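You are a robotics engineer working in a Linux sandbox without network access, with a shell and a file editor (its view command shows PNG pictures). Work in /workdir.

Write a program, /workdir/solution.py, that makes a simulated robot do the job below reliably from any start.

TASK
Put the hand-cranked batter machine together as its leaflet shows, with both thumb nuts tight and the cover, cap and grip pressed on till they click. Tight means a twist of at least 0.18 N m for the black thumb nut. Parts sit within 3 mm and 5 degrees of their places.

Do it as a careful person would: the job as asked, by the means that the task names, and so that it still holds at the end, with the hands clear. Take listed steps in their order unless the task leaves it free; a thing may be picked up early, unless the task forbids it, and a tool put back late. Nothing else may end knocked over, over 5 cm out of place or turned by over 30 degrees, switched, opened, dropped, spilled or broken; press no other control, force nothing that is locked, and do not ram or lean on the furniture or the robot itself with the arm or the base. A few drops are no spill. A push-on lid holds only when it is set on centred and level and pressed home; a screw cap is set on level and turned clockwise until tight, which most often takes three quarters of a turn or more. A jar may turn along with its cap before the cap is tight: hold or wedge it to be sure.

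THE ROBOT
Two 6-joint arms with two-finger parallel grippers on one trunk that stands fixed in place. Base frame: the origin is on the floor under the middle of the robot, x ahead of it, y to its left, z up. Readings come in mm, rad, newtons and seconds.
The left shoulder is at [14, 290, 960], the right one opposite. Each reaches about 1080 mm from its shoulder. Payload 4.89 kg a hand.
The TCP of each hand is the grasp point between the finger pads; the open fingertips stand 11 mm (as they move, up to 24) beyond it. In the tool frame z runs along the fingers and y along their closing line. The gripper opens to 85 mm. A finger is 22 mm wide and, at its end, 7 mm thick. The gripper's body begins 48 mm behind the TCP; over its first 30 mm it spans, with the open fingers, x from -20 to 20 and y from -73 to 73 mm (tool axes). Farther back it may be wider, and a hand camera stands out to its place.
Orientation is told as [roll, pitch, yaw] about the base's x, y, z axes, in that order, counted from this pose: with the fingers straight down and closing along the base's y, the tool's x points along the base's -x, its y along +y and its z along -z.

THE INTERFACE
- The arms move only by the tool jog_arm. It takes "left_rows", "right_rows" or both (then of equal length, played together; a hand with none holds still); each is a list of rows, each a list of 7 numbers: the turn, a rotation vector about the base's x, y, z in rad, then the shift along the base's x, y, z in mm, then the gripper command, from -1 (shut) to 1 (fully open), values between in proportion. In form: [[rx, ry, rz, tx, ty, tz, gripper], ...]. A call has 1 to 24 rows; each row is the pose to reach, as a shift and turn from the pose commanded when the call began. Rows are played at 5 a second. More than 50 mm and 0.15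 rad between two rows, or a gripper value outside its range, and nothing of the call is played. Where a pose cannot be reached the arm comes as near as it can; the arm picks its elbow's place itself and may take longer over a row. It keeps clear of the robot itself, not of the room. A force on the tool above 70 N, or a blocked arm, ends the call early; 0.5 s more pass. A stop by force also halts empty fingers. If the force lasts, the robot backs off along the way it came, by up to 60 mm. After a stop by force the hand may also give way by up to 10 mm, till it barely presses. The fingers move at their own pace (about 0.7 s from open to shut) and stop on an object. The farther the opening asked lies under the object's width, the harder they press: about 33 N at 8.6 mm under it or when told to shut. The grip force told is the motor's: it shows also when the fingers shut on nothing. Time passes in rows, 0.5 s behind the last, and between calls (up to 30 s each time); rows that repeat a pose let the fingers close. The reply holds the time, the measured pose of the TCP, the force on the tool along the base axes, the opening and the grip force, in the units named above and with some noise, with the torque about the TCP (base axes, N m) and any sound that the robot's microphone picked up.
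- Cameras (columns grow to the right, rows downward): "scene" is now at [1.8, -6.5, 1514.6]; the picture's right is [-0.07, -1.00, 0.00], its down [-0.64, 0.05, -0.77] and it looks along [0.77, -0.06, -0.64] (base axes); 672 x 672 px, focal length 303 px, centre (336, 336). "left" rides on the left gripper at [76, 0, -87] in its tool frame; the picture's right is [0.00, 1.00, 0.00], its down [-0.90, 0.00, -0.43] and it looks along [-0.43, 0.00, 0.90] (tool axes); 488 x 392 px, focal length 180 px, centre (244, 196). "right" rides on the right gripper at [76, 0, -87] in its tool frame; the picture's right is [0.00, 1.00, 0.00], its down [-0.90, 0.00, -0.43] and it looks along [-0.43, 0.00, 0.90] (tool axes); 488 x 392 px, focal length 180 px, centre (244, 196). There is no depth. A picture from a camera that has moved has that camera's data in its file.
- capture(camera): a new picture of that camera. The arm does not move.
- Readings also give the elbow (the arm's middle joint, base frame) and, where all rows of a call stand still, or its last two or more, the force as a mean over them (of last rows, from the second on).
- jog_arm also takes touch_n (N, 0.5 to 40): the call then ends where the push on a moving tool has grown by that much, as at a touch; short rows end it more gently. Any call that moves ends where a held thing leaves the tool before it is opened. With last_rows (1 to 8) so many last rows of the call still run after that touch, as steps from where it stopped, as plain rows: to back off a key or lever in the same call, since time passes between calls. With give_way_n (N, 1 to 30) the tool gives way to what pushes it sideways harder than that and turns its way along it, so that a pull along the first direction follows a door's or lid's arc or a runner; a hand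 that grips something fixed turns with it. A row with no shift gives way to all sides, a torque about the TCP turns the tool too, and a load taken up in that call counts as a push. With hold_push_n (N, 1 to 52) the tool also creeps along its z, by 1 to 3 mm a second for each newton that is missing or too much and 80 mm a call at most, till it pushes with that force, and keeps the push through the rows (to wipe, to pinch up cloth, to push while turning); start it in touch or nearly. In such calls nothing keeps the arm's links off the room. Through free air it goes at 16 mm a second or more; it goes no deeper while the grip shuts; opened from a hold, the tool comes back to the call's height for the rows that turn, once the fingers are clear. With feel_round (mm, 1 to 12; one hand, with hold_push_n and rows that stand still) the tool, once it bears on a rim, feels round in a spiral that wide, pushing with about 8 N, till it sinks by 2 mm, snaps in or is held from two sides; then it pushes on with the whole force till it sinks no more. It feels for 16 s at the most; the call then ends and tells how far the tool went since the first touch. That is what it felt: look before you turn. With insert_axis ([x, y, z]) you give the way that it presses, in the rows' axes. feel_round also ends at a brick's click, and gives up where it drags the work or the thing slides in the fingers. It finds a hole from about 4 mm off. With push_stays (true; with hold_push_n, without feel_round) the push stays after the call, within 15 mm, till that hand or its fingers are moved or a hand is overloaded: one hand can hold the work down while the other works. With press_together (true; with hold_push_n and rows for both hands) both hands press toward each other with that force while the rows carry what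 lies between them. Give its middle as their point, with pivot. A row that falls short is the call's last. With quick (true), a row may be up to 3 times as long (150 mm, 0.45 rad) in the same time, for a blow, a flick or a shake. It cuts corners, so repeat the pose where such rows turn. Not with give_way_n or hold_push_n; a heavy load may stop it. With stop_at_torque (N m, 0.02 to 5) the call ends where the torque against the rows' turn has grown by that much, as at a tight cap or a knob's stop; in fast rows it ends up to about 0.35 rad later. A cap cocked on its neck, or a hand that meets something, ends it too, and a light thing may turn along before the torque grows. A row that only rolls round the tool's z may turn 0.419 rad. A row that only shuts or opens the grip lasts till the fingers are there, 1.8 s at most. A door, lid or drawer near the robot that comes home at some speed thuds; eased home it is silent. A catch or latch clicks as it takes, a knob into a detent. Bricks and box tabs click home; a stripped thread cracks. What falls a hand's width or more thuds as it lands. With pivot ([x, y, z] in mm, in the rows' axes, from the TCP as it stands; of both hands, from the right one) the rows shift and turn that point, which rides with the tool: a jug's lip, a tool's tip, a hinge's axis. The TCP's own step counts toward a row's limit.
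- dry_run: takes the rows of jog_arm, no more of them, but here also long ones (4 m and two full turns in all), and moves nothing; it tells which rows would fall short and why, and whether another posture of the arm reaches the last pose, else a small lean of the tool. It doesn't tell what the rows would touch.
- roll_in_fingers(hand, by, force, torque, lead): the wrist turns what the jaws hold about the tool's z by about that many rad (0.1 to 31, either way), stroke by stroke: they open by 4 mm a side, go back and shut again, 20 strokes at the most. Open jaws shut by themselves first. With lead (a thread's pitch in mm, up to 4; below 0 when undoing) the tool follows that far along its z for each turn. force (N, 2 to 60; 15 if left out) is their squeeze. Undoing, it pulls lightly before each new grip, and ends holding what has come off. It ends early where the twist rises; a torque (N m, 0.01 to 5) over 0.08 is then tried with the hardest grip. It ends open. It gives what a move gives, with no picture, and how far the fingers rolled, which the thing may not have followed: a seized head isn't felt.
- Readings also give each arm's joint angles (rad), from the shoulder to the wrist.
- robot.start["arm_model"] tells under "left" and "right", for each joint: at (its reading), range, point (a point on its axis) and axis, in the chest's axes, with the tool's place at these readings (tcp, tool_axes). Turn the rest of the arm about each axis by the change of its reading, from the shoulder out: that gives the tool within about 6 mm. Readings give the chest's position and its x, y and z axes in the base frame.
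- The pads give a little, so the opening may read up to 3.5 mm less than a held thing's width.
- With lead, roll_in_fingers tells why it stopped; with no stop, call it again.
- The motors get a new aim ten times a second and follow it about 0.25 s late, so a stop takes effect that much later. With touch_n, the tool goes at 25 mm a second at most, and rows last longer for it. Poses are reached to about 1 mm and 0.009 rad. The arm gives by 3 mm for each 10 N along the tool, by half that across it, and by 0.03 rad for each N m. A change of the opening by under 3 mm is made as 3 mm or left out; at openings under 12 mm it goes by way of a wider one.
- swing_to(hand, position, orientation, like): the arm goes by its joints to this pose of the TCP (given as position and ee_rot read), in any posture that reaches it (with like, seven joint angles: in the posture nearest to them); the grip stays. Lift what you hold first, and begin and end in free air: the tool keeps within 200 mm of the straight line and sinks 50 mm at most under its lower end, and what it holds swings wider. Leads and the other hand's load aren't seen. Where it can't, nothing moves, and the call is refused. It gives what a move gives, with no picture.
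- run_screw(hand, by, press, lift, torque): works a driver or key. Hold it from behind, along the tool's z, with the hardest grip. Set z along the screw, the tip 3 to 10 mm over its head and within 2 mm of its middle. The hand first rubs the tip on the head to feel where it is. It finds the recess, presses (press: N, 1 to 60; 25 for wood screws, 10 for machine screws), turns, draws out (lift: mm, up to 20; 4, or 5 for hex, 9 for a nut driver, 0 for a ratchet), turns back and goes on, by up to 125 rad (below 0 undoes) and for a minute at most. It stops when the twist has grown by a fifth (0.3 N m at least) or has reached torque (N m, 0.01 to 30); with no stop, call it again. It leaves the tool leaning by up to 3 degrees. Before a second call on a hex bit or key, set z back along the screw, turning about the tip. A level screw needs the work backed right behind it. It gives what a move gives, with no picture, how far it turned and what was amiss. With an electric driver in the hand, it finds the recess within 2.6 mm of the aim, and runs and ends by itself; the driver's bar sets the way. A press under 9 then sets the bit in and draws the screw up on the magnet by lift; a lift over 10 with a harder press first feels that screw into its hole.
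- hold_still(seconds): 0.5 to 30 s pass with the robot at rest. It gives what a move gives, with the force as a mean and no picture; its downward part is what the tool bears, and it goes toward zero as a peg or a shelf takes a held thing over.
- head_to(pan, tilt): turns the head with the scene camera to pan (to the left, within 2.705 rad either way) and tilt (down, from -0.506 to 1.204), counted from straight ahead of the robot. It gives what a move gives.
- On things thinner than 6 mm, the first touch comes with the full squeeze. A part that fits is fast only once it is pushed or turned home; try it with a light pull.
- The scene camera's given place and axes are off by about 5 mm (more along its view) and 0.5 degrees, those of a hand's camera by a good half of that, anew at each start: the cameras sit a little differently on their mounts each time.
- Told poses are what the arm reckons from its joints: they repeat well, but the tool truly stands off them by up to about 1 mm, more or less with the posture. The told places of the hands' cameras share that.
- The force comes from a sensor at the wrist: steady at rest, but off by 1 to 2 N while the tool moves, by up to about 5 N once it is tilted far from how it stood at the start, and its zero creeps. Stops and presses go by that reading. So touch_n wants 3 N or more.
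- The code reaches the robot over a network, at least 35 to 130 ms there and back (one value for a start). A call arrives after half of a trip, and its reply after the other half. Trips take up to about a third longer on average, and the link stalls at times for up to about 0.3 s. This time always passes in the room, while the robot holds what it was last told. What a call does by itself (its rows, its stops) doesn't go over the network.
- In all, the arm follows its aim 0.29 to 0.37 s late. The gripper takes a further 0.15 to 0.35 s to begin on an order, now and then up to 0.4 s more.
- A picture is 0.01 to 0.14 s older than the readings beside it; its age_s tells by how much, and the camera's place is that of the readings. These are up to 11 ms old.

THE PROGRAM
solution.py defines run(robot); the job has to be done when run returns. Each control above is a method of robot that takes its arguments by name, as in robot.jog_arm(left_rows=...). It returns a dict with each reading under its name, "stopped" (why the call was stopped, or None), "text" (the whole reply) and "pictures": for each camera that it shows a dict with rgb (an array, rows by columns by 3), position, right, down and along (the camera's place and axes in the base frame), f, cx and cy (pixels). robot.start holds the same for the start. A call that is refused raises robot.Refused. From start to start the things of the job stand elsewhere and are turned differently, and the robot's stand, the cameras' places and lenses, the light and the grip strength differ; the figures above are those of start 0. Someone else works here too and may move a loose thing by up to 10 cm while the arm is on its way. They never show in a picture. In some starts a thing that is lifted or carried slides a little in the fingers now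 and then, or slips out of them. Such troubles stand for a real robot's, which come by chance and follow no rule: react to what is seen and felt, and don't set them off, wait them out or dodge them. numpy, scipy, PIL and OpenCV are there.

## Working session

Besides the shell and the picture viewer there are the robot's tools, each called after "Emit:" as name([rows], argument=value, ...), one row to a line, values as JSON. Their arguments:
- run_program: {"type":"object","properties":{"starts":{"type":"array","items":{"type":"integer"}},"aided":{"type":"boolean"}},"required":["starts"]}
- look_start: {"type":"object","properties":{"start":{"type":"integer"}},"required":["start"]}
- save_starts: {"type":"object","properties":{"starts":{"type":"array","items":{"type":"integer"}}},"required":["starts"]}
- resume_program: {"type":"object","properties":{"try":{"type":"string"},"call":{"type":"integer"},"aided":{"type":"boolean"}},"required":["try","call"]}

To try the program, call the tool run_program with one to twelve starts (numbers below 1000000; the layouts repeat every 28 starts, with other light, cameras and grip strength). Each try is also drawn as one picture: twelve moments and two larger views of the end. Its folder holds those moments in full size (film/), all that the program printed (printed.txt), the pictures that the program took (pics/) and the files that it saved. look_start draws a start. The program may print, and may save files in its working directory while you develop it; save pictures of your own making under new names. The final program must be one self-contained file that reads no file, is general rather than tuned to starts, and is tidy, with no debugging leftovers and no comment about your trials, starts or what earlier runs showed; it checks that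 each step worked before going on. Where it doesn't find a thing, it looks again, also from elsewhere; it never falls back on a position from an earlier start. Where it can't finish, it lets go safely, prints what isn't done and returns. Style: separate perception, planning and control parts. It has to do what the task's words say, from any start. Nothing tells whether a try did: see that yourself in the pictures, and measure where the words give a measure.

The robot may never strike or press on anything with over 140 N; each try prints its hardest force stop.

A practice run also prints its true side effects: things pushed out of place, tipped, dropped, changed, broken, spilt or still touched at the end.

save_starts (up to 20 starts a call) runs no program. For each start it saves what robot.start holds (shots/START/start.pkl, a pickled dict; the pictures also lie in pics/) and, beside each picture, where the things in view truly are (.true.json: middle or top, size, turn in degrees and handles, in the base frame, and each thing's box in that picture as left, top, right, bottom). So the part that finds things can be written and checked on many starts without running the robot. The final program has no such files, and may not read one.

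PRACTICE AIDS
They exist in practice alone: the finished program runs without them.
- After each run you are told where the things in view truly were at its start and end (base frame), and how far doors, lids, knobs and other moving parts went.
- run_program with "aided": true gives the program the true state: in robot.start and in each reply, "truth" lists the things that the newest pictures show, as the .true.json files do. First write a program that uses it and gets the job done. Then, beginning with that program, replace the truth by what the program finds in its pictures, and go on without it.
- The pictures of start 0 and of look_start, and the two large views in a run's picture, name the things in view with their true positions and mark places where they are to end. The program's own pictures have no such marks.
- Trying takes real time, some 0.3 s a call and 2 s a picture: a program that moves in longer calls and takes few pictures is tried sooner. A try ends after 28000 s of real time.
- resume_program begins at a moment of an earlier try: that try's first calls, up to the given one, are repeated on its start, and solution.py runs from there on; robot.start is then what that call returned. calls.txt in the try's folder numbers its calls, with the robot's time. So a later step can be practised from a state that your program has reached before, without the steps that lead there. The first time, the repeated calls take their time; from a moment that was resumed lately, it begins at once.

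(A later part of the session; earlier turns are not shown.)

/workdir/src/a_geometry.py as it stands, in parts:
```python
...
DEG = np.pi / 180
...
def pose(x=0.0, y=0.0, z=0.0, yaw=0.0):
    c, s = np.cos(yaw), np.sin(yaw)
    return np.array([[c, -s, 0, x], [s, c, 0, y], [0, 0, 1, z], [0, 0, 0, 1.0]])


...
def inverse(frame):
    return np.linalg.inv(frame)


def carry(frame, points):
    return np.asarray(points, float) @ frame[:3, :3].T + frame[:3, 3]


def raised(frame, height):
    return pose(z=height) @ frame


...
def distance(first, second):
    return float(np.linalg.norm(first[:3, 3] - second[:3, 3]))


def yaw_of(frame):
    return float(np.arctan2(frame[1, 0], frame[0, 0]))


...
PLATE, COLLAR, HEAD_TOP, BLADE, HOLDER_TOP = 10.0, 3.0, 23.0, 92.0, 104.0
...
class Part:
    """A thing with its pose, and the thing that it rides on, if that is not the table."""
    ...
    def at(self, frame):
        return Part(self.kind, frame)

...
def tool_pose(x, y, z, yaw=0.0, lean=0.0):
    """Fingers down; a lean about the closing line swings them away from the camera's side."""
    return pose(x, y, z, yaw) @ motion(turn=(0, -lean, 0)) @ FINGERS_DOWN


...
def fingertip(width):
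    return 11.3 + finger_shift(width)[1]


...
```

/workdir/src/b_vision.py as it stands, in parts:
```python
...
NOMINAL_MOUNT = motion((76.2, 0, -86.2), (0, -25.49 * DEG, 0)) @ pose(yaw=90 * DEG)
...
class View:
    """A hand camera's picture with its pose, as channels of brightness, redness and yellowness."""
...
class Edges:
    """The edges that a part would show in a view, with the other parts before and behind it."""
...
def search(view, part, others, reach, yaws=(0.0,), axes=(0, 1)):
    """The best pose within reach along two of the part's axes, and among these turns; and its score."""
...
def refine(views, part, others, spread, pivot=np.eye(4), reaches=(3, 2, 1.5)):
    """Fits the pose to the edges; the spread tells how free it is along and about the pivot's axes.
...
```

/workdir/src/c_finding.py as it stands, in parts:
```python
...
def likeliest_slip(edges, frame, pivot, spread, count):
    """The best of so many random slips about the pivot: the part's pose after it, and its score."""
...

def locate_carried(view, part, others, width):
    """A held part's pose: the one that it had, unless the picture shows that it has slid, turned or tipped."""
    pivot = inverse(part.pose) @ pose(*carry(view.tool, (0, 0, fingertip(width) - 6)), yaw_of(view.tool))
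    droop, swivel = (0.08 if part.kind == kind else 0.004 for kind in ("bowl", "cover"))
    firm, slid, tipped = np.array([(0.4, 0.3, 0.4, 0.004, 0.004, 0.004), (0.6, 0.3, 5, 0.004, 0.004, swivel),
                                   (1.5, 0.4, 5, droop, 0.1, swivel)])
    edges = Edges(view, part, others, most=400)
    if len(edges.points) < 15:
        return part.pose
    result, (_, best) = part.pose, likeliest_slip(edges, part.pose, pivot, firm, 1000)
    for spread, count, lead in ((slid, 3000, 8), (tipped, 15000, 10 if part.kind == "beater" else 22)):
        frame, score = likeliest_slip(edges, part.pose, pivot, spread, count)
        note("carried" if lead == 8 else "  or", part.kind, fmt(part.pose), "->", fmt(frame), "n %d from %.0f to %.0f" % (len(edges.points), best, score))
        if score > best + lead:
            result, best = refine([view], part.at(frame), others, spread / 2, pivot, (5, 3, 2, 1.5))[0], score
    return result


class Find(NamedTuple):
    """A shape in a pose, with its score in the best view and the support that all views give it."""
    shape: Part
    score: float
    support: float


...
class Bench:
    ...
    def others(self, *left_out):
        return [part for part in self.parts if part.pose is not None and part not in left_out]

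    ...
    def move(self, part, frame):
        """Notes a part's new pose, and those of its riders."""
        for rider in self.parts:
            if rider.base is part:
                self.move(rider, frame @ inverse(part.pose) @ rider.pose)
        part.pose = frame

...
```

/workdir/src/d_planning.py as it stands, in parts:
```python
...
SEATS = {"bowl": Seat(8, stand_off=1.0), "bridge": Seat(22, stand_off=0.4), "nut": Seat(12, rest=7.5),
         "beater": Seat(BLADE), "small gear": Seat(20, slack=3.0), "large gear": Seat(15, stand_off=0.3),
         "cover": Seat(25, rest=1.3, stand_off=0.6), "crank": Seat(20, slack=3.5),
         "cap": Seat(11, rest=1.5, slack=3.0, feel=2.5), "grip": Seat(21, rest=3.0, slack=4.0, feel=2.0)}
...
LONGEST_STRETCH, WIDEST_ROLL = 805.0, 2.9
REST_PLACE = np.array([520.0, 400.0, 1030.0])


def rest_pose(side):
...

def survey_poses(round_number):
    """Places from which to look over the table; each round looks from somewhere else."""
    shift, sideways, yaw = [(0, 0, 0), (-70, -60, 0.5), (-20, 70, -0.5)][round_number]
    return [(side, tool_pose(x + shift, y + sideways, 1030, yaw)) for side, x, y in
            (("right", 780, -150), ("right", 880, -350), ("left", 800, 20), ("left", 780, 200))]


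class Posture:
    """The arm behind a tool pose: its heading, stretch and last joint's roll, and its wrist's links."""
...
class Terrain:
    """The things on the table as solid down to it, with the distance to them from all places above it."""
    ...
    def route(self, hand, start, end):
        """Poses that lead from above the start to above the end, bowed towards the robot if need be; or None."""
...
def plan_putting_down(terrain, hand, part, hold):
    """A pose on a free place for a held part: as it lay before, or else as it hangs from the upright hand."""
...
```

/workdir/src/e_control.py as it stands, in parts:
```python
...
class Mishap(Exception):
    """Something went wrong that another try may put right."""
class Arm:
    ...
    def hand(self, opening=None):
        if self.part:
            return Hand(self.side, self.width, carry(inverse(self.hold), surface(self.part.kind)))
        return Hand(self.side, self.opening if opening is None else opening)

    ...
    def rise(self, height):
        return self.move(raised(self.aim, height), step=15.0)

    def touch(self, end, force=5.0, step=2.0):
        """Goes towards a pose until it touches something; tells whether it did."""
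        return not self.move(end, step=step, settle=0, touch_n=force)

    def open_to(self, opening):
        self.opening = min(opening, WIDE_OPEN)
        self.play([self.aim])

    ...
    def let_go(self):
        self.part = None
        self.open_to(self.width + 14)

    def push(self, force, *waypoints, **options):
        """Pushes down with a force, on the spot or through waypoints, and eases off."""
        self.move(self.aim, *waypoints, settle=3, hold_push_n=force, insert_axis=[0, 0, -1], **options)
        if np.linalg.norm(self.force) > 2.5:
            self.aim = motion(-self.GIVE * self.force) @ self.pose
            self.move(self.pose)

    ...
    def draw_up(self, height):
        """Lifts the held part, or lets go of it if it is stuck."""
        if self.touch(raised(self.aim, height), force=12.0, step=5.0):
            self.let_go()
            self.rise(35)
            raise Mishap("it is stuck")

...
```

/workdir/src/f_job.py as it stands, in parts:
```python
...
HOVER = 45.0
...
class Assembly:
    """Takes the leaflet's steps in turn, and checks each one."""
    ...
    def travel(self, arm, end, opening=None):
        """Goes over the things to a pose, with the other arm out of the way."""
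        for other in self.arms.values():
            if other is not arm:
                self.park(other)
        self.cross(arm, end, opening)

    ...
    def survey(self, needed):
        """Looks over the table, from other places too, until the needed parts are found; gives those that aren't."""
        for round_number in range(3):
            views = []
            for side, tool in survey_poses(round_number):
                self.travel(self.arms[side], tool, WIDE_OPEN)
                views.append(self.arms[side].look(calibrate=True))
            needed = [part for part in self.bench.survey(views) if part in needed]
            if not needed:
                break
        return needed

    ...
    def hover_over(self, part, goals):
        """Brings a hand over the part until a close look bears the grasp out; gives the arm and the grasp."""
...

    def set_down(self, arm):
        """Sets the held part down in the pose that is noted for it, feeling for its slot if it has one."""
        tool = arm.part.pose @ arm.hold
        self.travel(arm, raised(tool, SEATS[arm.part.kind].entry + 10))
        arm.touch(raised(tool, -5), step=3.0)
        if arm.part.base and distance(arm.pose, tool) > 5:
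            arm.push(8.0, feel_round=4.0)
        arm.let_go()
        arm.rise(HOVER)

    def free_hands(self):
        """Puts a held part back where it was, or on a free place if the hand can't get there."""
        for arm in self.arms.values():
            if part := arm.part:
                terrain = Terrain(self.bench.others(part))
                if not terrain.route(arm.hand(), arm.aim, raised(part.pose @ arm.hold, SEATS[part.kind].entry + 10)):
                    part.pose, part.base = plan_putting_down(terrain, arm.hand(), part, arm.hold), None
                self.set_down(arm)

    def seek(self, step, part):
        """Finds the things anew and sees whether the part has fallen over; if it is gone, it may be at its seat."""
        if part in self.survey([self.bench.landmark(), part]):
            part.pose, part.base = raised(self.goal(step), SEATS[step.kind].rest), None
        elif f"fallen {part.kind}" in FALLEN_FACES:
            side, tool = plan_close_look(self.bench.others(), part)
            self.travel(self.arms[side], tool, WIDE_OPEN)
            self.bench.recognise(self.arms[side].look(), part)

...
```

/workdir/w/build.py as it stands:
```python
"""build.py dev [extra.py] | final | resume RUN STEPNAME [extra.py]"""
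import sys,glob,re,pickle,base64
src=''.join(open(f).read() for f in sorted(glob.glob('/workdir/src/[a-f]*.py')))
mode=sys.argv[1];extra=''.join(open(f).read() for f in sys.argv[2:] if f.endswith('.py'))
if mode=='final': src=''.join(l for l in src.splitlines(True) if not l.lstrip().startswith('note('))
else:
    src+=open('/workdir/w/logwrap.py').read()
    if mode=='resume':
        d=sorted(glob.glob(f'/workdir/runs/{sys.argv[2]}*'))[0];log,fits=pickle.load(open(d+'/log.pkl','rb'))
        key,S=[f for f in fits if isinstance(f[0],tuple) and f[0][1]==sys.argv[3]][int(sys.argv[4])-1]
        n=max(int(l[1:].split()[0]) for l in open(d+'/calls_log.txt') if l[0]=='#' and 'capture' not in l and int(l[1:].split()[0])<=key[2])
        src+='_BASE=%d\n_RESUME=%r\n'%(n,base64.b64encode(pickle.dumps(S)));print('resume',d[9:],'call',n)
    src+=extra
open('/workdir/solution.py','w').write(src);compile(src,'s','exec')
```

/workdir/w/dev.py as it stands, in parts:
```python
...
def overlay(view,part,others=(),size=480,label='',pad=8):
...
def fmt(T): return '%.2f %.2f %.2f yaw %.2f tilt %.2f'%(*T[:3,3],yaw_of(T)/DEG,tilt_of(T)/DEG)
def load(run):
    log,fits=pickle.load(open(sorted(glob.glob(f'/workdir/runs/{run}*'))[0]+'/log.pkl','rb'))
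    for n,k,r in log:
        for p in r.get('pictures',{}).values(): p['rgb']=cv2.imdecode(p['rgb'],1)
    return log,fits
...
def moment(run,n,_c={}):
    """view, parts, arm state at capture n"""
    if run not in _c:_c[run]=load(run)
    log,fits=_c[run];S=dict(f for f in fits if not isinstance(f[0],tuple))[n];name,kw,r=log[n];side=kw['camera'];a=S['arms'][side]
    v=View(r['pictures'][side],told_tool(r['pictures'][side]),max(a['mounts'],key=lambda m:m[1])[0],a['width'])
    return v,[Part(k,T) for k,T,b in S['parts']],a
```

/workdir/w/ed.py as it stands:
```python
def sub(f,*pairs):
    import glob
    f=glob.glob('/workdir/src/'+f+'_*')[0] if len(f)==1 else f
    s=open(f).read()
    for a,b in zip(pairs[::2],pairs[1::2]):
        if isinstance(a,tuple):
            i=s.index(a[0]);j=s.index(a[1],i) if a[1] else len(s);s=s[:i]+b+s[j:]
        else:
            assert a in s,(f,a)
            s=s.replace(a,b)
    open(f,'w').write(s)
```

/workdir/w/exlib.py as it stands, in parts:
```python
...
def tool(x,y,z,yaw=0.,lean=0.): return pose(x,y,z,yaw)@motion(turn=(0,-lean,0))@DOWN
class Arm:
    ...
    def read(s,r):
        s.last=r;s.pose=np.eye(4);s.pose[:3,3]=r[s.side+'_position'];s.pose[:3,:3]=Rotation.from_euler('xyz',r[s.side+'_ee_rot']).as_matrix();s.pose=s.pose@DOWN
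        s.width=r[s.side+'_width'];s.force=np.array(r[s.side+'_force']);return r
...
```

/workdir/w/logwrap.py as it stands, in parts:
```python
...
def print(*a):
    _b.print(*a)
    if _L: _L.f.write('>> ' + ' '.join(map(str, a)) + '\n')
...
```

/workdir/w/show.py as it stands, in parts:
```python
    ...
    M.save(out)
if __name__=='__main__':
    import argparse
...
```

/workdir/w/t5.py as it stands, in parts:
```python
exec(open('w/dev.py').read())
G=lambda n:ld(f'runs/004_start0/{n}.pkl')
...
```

View /workdir/w/a.png

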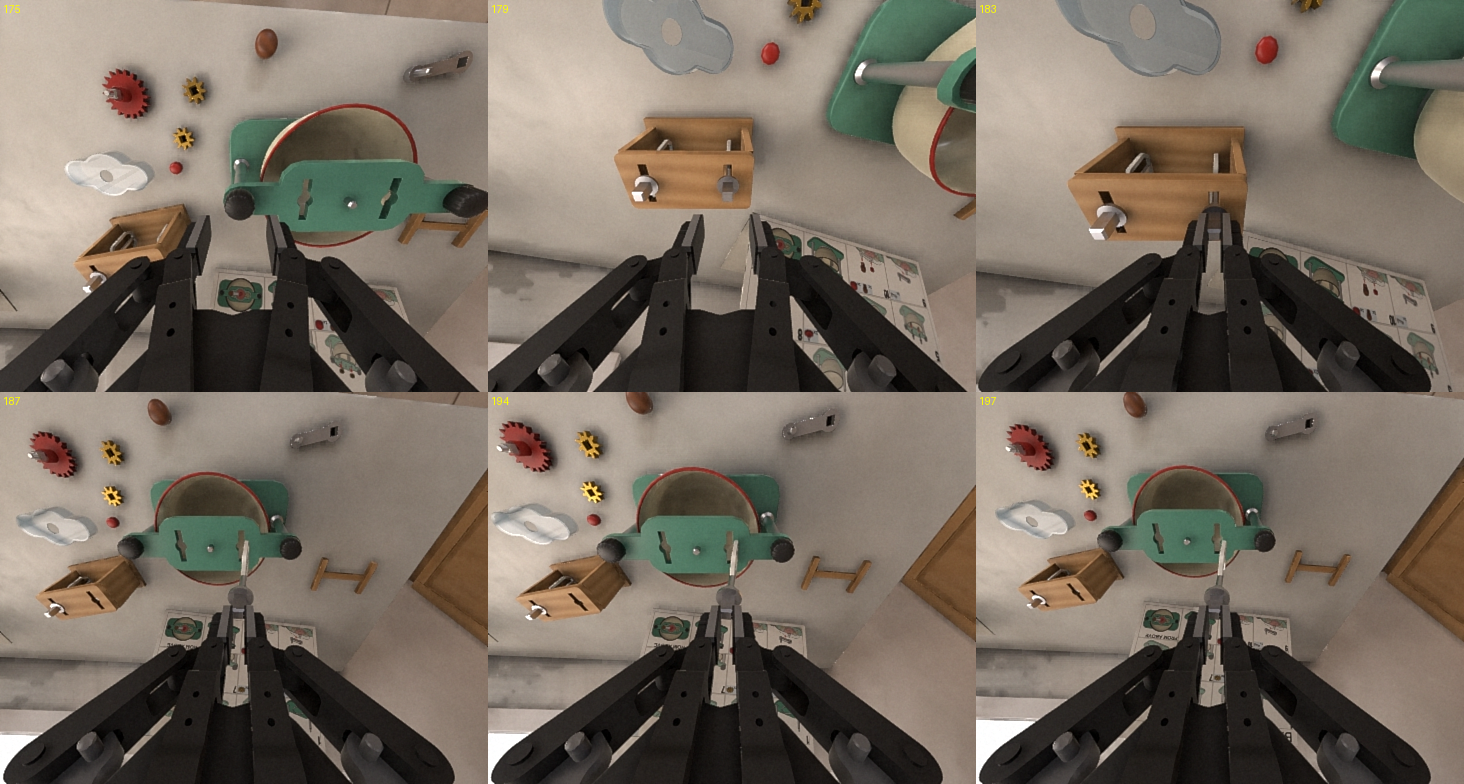

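```bash
cd /workdir && cat > w/t70.py <<'E'
exec(open('w/dev.py').read())
sheet=np.array(Image.open('w/sheet273.png').convert('RGB'))
def cut(i): return sheet[i//3*392:i//3*392+392,i%3*488:i%3*488+488].copy()
v0,parts,a=moment('054_start273',175)
log=load('054_start273')[0];p0=log[175][2]['pictures']['right']
mount=max(a['mounts'],key=lambda m:m[1])[0]
def view(i):
    p=dict(p0);p['rgb']=cut(i);return View(p,v0.tool,mount,9.9)
held=Part('beater',v0.tool@inverse(a['hold']))
if __name__=='__main__':
    ims=[]
    for i in (3,4,5):
        v=view(i)
        f=locate_carried(v,held,[],9.9);print('now',fmt(f))
        ims.append(overlay(v,held.at(f),size=360,label='now %d'%i))
    ims.append(overlay(v0,held.at(locate_carried(v0,held,[],9.9)),size=360,label='054'))
    for v in (view(3),view(4),view(5),v0):
        pivot=inverse(held.pose)@pose(*carry(v.tool,(0,0,fingertip(9.9)-3)),yaw_of(v.tool))
        cur=raised(held.pose,-12)
        for sp in ((1,.4,3,.06,.08,.1),(.7,.3,1.5,.03,.04,.06),(.4,.2,.7,.015,.02,.03)):
            pv=inverse(cur)@held.pose@pivot
            e=Edges(v,held.at(cur),[],most=400)
            cur,s=likeliest_slip(e,cur,pv,np.array(sp),15000)
        d=inverse(held.pose@pivot)@cur@inverse(held.pose)@held.pose@pivot
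        print(fmt(cur),'n',len(e.points),'s %.0f'%s,d[:3,3],Rotation.from_matrix(d[:3,:3]).as_rotvec()/DEG)
        ims.append(overlay(v,held.at(cur),size=360))
    W=Image.new('RGB',(1440,720))
    for i,im in enumerate(ims): W.paste(im,(i%4*360,i//4*360))
    W.save('w/a.png')
E
python w/t70.py
```

```text
carried beater 755.48 13.75 993.27 yaw -85.37 tilt 0.00 -> 755.37 13.65 981.29 yaw -85.58 tilt 0.00 n 251 from 103 to 151
  or beater 755.48 13.75 993.27 yaw -85.37 tilt 0.00 -> 753.19 13.48 983.19 yaw -85.39 tilt 0.55 n 251 from 151 to 160
now 755.40 14.06 980.66 yaw -85.61 tilt 0.00
carried beater 755.48 13.75 993.27 yaw -85.37 tilt 0.00 -> 755.37 13.65 981.29 yaw -85.58 tilt 0.00 n 251 from 110 to 157
  or beater 755.48 13.75 993.27 yaw -85.37 tilt 0.00 -> 753.19 13.48 983.19 yaw -85.39 tilt 0.55 n 251 from 157 to 159
now 755.34 13.88 981.20 yaw -85.61 tilt 0.00
carried beater 755.48 13.75 993.27 yaw -85.37 tilt 0.00 -> 755.33 13.67 981.80 yaw -85.41 tilt 0.00 n 251 from 96 to 144
  or beater 755.48 13.75 993.27 yaw -85.37 tilt 0.00 -> 755.45 13.66 981.77 yaw -85.41 tilt 1.84 n 251 from 144 to 146
now 755.30 13.83 981.45 yaw -85.43 tilt 0.00
carried beater 755.48 13.75 993.27 yaw -85.37 tilt 0.00 -> 755.33 13.67 981.80 yaw -85.41 tilt 0.00 n 251 from 151 to 196
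  or beater 755.48 13.75 993.27 yaw -85.37 tilt 0.00 -> 755.61 13.44 982.11 yaw -85.24 tilt 2.57 n 251 from 196 to 200
754.82 15.00 981.49 yaw -85.58 tilt 3.68 n 290 s 231 [  0.67  -0.65 -11.78] [-3.58  0.61 -0.24]
754.73 15.03 982.20 yaw -88.80 tilt 4.09 n 279 s 217 [  0.76  -0.5  -11.09] [-4.03  0.46 -3.45]
755.48 15.26 981.62 yaw -90.08 tilt 3.94 n 276 s 215 [  0.09  -0.68 -11.66] [-3.76  0.95 -4.74]
756.53 13.68 981.12 yaw -84.83 tilt 2.06 n 272 s 221 [ -0.72   0.   -12.1 ] [0.72 1.77 0.55]
```

View /workdir/w/a.png

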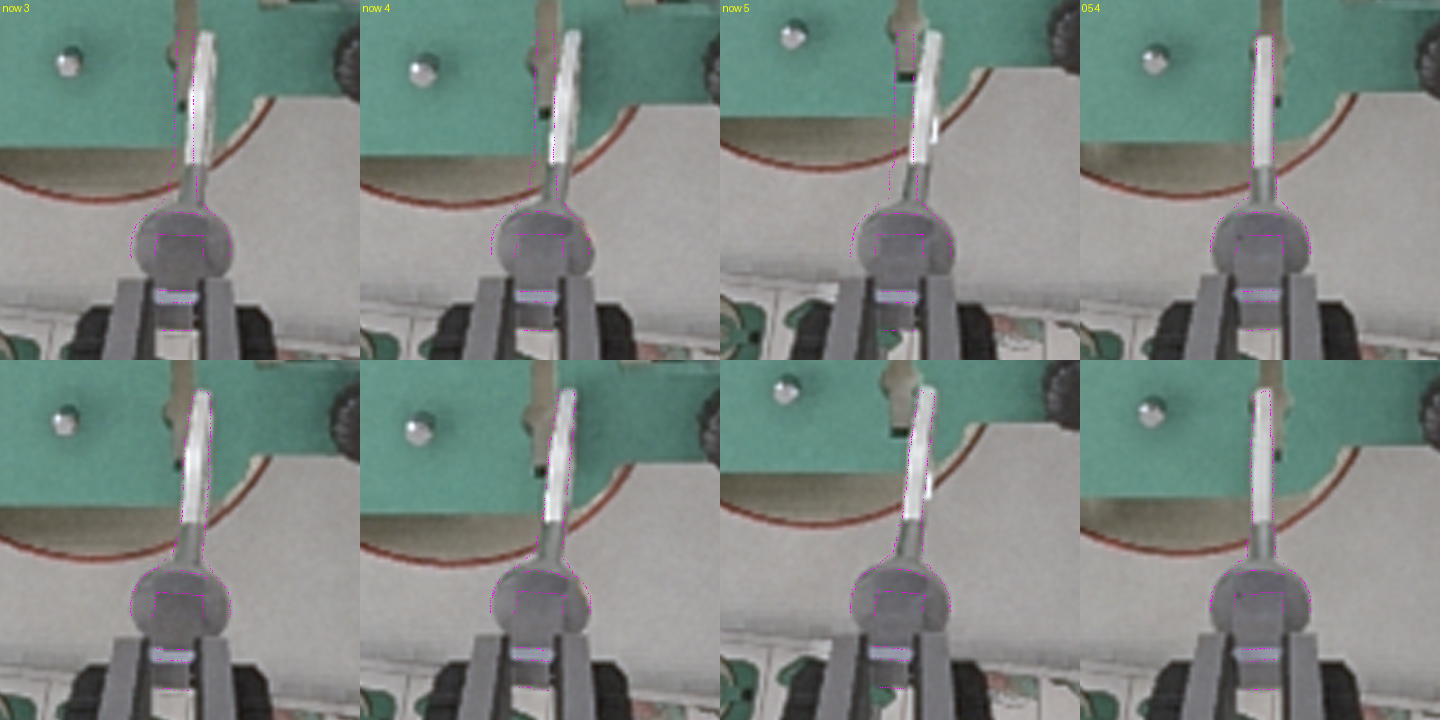

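View /workdir/runs/053_start273/film.png

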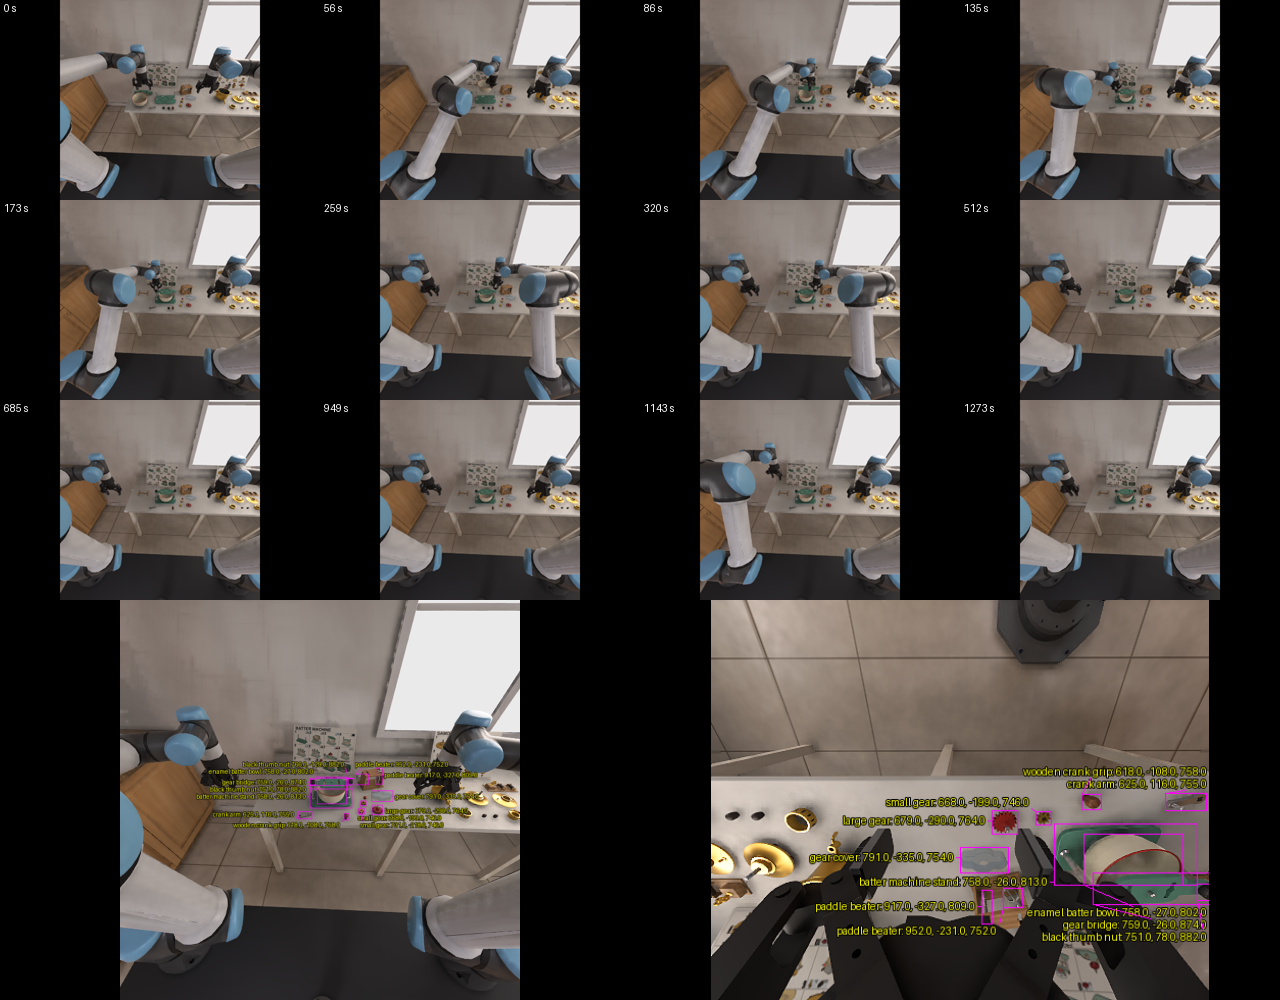

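```bash
cd /workdir && cat > w/e1.py <<'E'
exec(open('w/ed.py').read())
sub('c',('def locate_carried(','class Find('),'''def follow_slip(view, part, others, fingers, ways):
    """A held part's pose after one of these ways to slip: each a spread, a number of trials and the lead it needs."""
    edges, pivot = Edges(view, part, others, most=400), inverse(part.pose) @ fingers
    if len(edges.points) < 15:
        return part.pose
    result, (_, best) = part.pose, likeliest_slip(edges, part.pose, pivot, (0.4, 0.3, 0.4, 0.004, 0.004, 0.004), 1000)
    for spread, count, lead in ways:
        frame, score = likeliest_slip(edges, part.pose, pivot, spread, count)
        note("carried" if lead == 8 else "  or" if count > 9000 else "leaning", part.kind, fmt(part.pose), "->", fmt(frame), "n %d from %.0f to %.0f" % (len(edges.points), best, score))
        if score > best + lead:
            result, best = refine([view], part.at(frame), others, np.divide(spread, 2), pivot, (5, 3, 2, 1.5))[0], score
    return result


def locate_carried(view, part, others, width):
    """A held part's pose: the one that it had, unless the picture shows that it has slid, turned or tipped."""
    fingers = pose(*carry(view.tool, (0, 0, fingertip(width) - 6)), yaw_of(view.tool))
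    droop, swivel = (0.08 if part.kind == kind else 0.004 for kind in ("bowl", "cover"))
    slid = (0.6, 0.3, 5, 0.004, 0.004, swivel), 3000, 8
    tipped = (1.5, 0.4, 5, droop, 0.1, swivel), 15000, 10 if part.kind == "beater" else 22
    frame = follow_slip(view, part, others, fingers, (slid, tipped))
    if part.kind == "beater" and (inverse(frame) @ fingers)[2, 3] > HEAD_TOP - 5:       # it hangs by its tip
        leaning = (0.6, 0.4, 1.2, 0.06, 0.02, 0.004), 6000, 15
        return follow_slip(view, part.at(frame), others, fingers, (leaning,))
    return frame


''')
sub('d','''[(0, 0, 0), (-70, -60, 0.5), (-20, 70, -0.5)][round_number]''','''SURVEY_ROUNDS[round_number]''',
'''REST_PLACE = np.array([520.0, 400.0, 1030.0])
''','''REST_PLACE = np.array([520.0, 400.0, 1030.0])
SURVEY_ROUNDS = [(0, 0, 0), (-70, -60, 0.5), (-20, 70, -0.5), (0, 0, 2.3)]      # the hands' shift in x and y, and yaw
''')
E
python w/e1.py; cat > w/t71.py <<'E'
__name__='x';exec(open('w/t70.py').read())
for i in (3,4,5):
    f=locate_carried(view(i),held,[],9.9);print('=>',fmt(f))
f=locate_carried(v0,held,[],9.9);print('=>',fmt(f))
import re
L=[]
note=lambda *a:L.append(' '.join(map(str,a)))
for fn in sorted(glob.glob('runs/0[2-5]*/calls_log.txt')):
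    run=fn.split('/')[1];T=open(fn).read().split('\n')
    for i,l in enumerate(T):
        m=re.search(r'carried beater (\S+) (\S+) (\S+) yaw.*-> (\S+) (\S+) (\S+) yaw.*from (\d+) to (\d+)',l)
        if m and float(m[6])-float(m[3])<-4.5 and int(m[8])-int(m[7])>8 and 'capture' in T[i-1] and os.path.exists(f'runs/{run}/log.pkl'):
            n=int(T[i-1].split()[0][1:])
            try:v,parts,a=moment(run,n)
            except Exception as e: print(run,n,'??',e);continue
            h=Part('beater',v.tool@inverse(a['hold']));L.clear()
            f=locate_carried(v,h,[p for k,p in enumerate(parts) if k!=a['part']],a['width'])
            print(run,n,fmt(f),'|',[x[-24:] for x in L if 'lean' in x],T[i-1][12:100])
E
python w/t71.py
python - <<'E'
exec(open('/workdir/w/dev.py').read())
for yaw in (2.0,2.3,2.5,-2.0,-2.3,-2.5):
  for side,x,y in (("right", 780, -150), ("right", 880, -350), ("left", 800, 20), ("left", 780, 200),("right",860,-200),("left",860,200)):
    T=tool_pose(x,y,1030,yaw);P=Posture(side,T);print(yaw,side,x,y,P.reachable,round(P.roll,2),round(P.stretch),(T@NOMINAL_MOUNT)[:3,3])
E
```

```text
carried beater 755.48 13.75 993.27 yaw -85.37 tilt 0.00 -> 755.37 13.65 981.29 yaw -85.58 tilt 0.00 n 251 from 103 to 151
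  or beater 755.48 13.75 993.27 yaw -85.37 tilt 0.00 -> 753.19 13.48 983.19 yaw -85.39 tilt 0.55 n 251 from 151 to 160
leaning beater 755.40 14.06 980.66 yaw -85.61 tilt 0.00 -> 755.59 15.25 980.59 yaw -85.62 tilt 3.80 n 290 from 175 to 221
=> 755.63 15.06 980.74 yaw -85.62 tilt 3.92
carried beater 755.48 13.75 993.27 yaw -85.37 tilt 0.00 -> 755.37 13.65 981.29 yaw -85.58 tilt 0.00 n 251 from 110 to 157
  or beater 755.48 13.75 993.27 yaw -85.37 tilt 0.00 -> 753.19 13.48 983.19 yaw -85.39 tilt 0.55 n 251 from 157 to 159
leaning beater 755.34 13.88 981.20 yaw -85.61 tilt 0.00 -> 755.67 15.39 980.69 yaw -85.66 tilt 4.15 n 288 from 174 to 219
=> 755.74 15.29 980.92 yaw -85.68 tilt 4.41
carried beater 755.48 13.75 993.27 yaw -85.37 tilt 0.00 -> 755.33 13.67 981.80 yaw -85.41 tilt 0.00 n 251 from 96 to 144
  or beater 755.48 13.75 993.27 yaw -85.37 tilt 0.00 -> 755.45 13.66 981.77 yaw -85.41 tilt 1.84 n 251 from 144 to 146
leaning beater 755.30 13.83 981.45 yaw -85.43 tilt 0.00 -> 755.84 15.34 980.99 yaw -85.46 tilt 4.47 n 283 from 155 to 209
=> 755.81 15.30 981.11 yaw -85.49 tilt 4.74
carried beater 755.48 13.75 993.27 yaw -85.37 tilt 0.00 -> 755.33 13.67 981.80 yaw -85.41 tilt 0.00 n 251 from 151 to 196
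  or beater 755.48 13.75 993.27 yaw -85.37 tilt 0.00 -> 755.61 13.44 982.11 yaw -85.24 tilt 2.57 n 251 from 196 to 200
leaning beater 755.47 13.45 981.80 yaw -85.40 tilt 0.00 -> 755.83 13.50 981.39 yaw -85.33 tilt 1.35 n 282 from 219 to 221
=> 755.47 13.45 981.80 yaw -85.40 tilt 0.00
020_start20 154 778.61 0.59 986.61 yaw -100.81 tilt 1.86 | ['99 n 268 from 178 to 177']  | TRUE 779,0 z895 yaw -101 tilt 0 | TRUE 911,-399 z752 yaw -77 tilt 0
027_start116 174 779.94 -69.08 988.62 yaw -76.98 tilt 0.00 | ['00 n 347 from 229 to 229'] 
027_start126 181 760.07 -82.56 873.95 yaw -94.44 tilt 0.95 | ['1.95 n 135 from 74 to 75'] 
029_start129 235 744.11 -85.68 985.06 yaw -87.89 tilt 0.81 | ['54 n 354 from 213 to 214'] 
029_start133 150 753.85 13.80 988.20 yaw -85.49 tilt 0.00 | [] 
045_start313 525 770.77 -73.82 950.99 yaw -79.02 tilt 0.50 | ['38 n 387 from 134 to 136']  | TRUE 758,5 z782 yaw -81 tilt 0 | TRUE 773,-81 z872 yaw 101 tilt 12
050_start330 170 773.08 -70.22 986.04 yaw -105.28 tilt 1.24 | ['45 n 292 from 151 to 150']  | TRUE 796,8 z782 yaw -105 tilt 0 | TRUE 774,-69 z892 yaw -105 tilt 0
054_start273 175 755.61 13.33 982.65 yaw -85.47 tilt 3.04 | ['28 n 268 from 174 to 174']  | TRUE 757,13 z890 yaw -85 tilt 1 | TRUE 917,-328 z752 yaw -74 tilt 0
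2.0 right 780 -150 True 1.82 727 [ 811.71 -219.29 1116.2 ]
2.0 right 880 -350 True 2.08 777 [ 911.71 -419.29 1116.2 ]
2.0 left 800 20 True 2.34 794 [ 831.71  -49.29 1116.2 ]
2.0 left 780 200 True 2.12 713 [ 811.71  130.71 1116.2 ]
2.0 right 860 -200 True 1.89 784 [ 891.71 -269.29 1116.2 ]
2.0 left 860 200 True 2.11 784 [ 891.71  130.71 1116.2 ]
2.3 right 780 -150 True 2.12 727 [ 830.77 -206.82 1116.2 ]
2.3 right 880 -350 True 2.38 777 [ 930.77 -406.82 1116.2 ]
2.3 left 800 20 True 2.64 794 [ 850.77  -36.82 1116.2 ]
2.3 left 780 200 True 2.42 713 [ 830.77  143.18 1116.2 ]
2.3 right 860 -200 True 2.19 784 [ 910.77 -256.82 1116.2 ]
2.3 left 860 200 True 2.41 784 [ 910.77  143.18 1116.2 ]
2.5 right 780 -150 True 2.32 727 [ 841.05 -195.6  1116.2 ]
2.5 right 880 -350 True 2.58 777 [ 941.05 -395.6  1116.2 ]
2.5 left 800 20 True 2.84 794 [ 861.05  -25.6  1116.2 ]
2.5 left 780 200 True 2.62 713 [ 841.05  154.4  1116.2 ]
2.5 right 860 -200 True 2.39 784 [ 921.05 -245.6  1116.2 ]
2.5 left 860 200 True 2.61 784 [ 921.05  154.4  1116.2 ]
-2.0 right 780 -150 True 2.18 727 [ 811.71  -80.71 1116.2 ]
-2.0 right 880 -350 True 1.92 777 [ 911.71 -280.71 1116.2 ]
-2.0 left 800 20 True 1.66 794 [ 831.71   89.29 1116.2 ]
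-2.0 left 780 200 True 1.88 713 [ 811.71  269.29 1116.2 ]
-2.0 right 860 -200 True 2.11 784 [ 891.71 -130.71 1116.2 ]
-2.0 left 860 200 True 1.89 784 [ 891.71  269.29 1116.2 ]
-2.3 right 780 -150 True 2.48 727 [ 830.77  -93.18 1116.2 ]
-2.3 right 880 -350 True 2.22 777 [ 930.77 -293.18 1116.2 ]
-2.3 left 800 20 True 1.96 794 [ 850.77   76.82 1116.2 ]
-2.3 left 780 200 True 2.18 713 [ 830.77  256.82 1116.2 ]
-2.3 right 860 -200 True 2.41 784 [ 910.77 -143.18 1116.2 ]
-2.3 left 860 200 True 2.19 784 [ 910.77  256.82 1116.2 ]
-2.5 right 780 -150 True 2.68 727 [ 841.05 -104.4  1116.2 ]
-2.5 right 880 -350 True 2.42 777 [ 941.05 -304.4  1116.2 ]
-2.5 left 800 20 True 2.16 794 [ 861.05   65.6  1116.2 ]
-2.5 left 780 200 True 2.38 713 [ 841.05  245.6  1116.2 ]
-2.5 right 860 -200 True 2.61 784 [ 921.05 -154.4  1116.2 ]
-2.5 left 860 200 True 2.39 784 [ 921.05  245.6  1116.2 ]
```

```bash
cd /workdir && grep -c "def follow_slip" src/c_finding.py && grep -n "SURVEY_ROUNDS" src/*.py; cat > w/e2.py <<'E'
exec(open('w/ed.py').read())
sub('d','(0, 0, 2.3)]      # the hands\' shift in x and y, and yaw','(0, 0, -2.3)]',
('def survey_poses(','    return [(side, tool_pose(x + shift'),'''def survey_poses(shift, sideways, yaw):
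    """Places from which to look over the table; each round of a survey shifts and turns them."""
''')
sub('f','''        for round_number in range(3):
''','''        for change in SURVEY_ROUNDS:
''','survey_poses(round_number)','survey_poses(*change)',
('    def set_down(','    def seek('),'''    def set_down(self, arm):
        """Sets the held part down in the pose that is noted for it; keeps it if it finds no way into its slot there."""
        tool = arm.part.pose @ arm.hold
        self.travel(arm, raised(tool, SEATS[arm.part.kind].entry + 10))
        arm.touch(raised(tool, -5), step=3.0)
        if arm.part.base and distance(arm.pose, tool) > 5:
            arm.push(8.0, feel_round=4.0)
        if arm.part.base and distance(arm.pose, tool) > BLADE - 15:
            arm.draw_up(25)
        else:
            arm.let_go()
            arm.rise(HOVER)

    def free_hands(self):
        """Puts a held part back where it was, or on a free place if that can't be done."""
        for arm in self.arms.values():
            if part := arm.part:
                terrain = Terrain(self.bench.others(part))
                if terrain.route(arm.hand(), arm.aim, raised(part.pose @ arm.hold, SEATS[part.kind].entry + 10)):
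                    self.set_down(arm)
                if arm.part:
                    part.pose, part.base = plan_putting_down(terrain, arm.hand(), part, arm.hold), None
                    self.set_down(arm)

''')
E
python w/e2.py
cat > w/x_tip.py <<'E'

# test: the left beater is taken by its tip; the right one is first put back beside its slot, or let fall by the holder
_take=Assembly.take;_n=[0]
def _tip_take(self,part,goals):
    if part.kind!='beater' or not part.base or _n[0]>1: return _take(self,part,goals)
    _n[0]+=1
    code=int(abs(self.arms['left'].robot.start['pictures']['scene']['position'][0])*1000)
    if _n[0]==1:
        part.handled=True
        arm,grasp=self.hover_over(part,goals);tool=raised(part.pose@grasp.hold,11.5+code%3*0.6)
        arm.move(raised(tool,30),settle=0);arm.touch(tool,force=8.0,step=5.0)
        arm.open_to(0);arm.part,arm.hold=part,grasp.hold;note('TEST tip grip, width',arm.width)
        arm.draw_up(BLADE+15);return arm
    arm=_take(self,part,goals)
    if code%2:
        arm.hold=pose(9)@arm.hold;raise Mishap('TEST put back beside the slot')
    arm.move(pose(45,0,0)@arm.aim);arm.let_go();raise Mishap('TEST fall behind the holder')
Assembly.take=_tip_take
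STEPS=[s for s in STEPS if s.kind in('bowl','bridge','beater')]
E
python w/build.py dev w/x_tip.py
```

```text
1
src/d_planning.py:111:SURVEY_ROUNDS = [(0, 0, 0), (-70, -60, 0.5), (-20, 70, -0.5), (0, 0, 2.3)]      # the hands' shift in x and y, and yaw
src/d_planning.py:120:    shift, sideways, yaw = SURVEY_ROUNDS[round_number]
```

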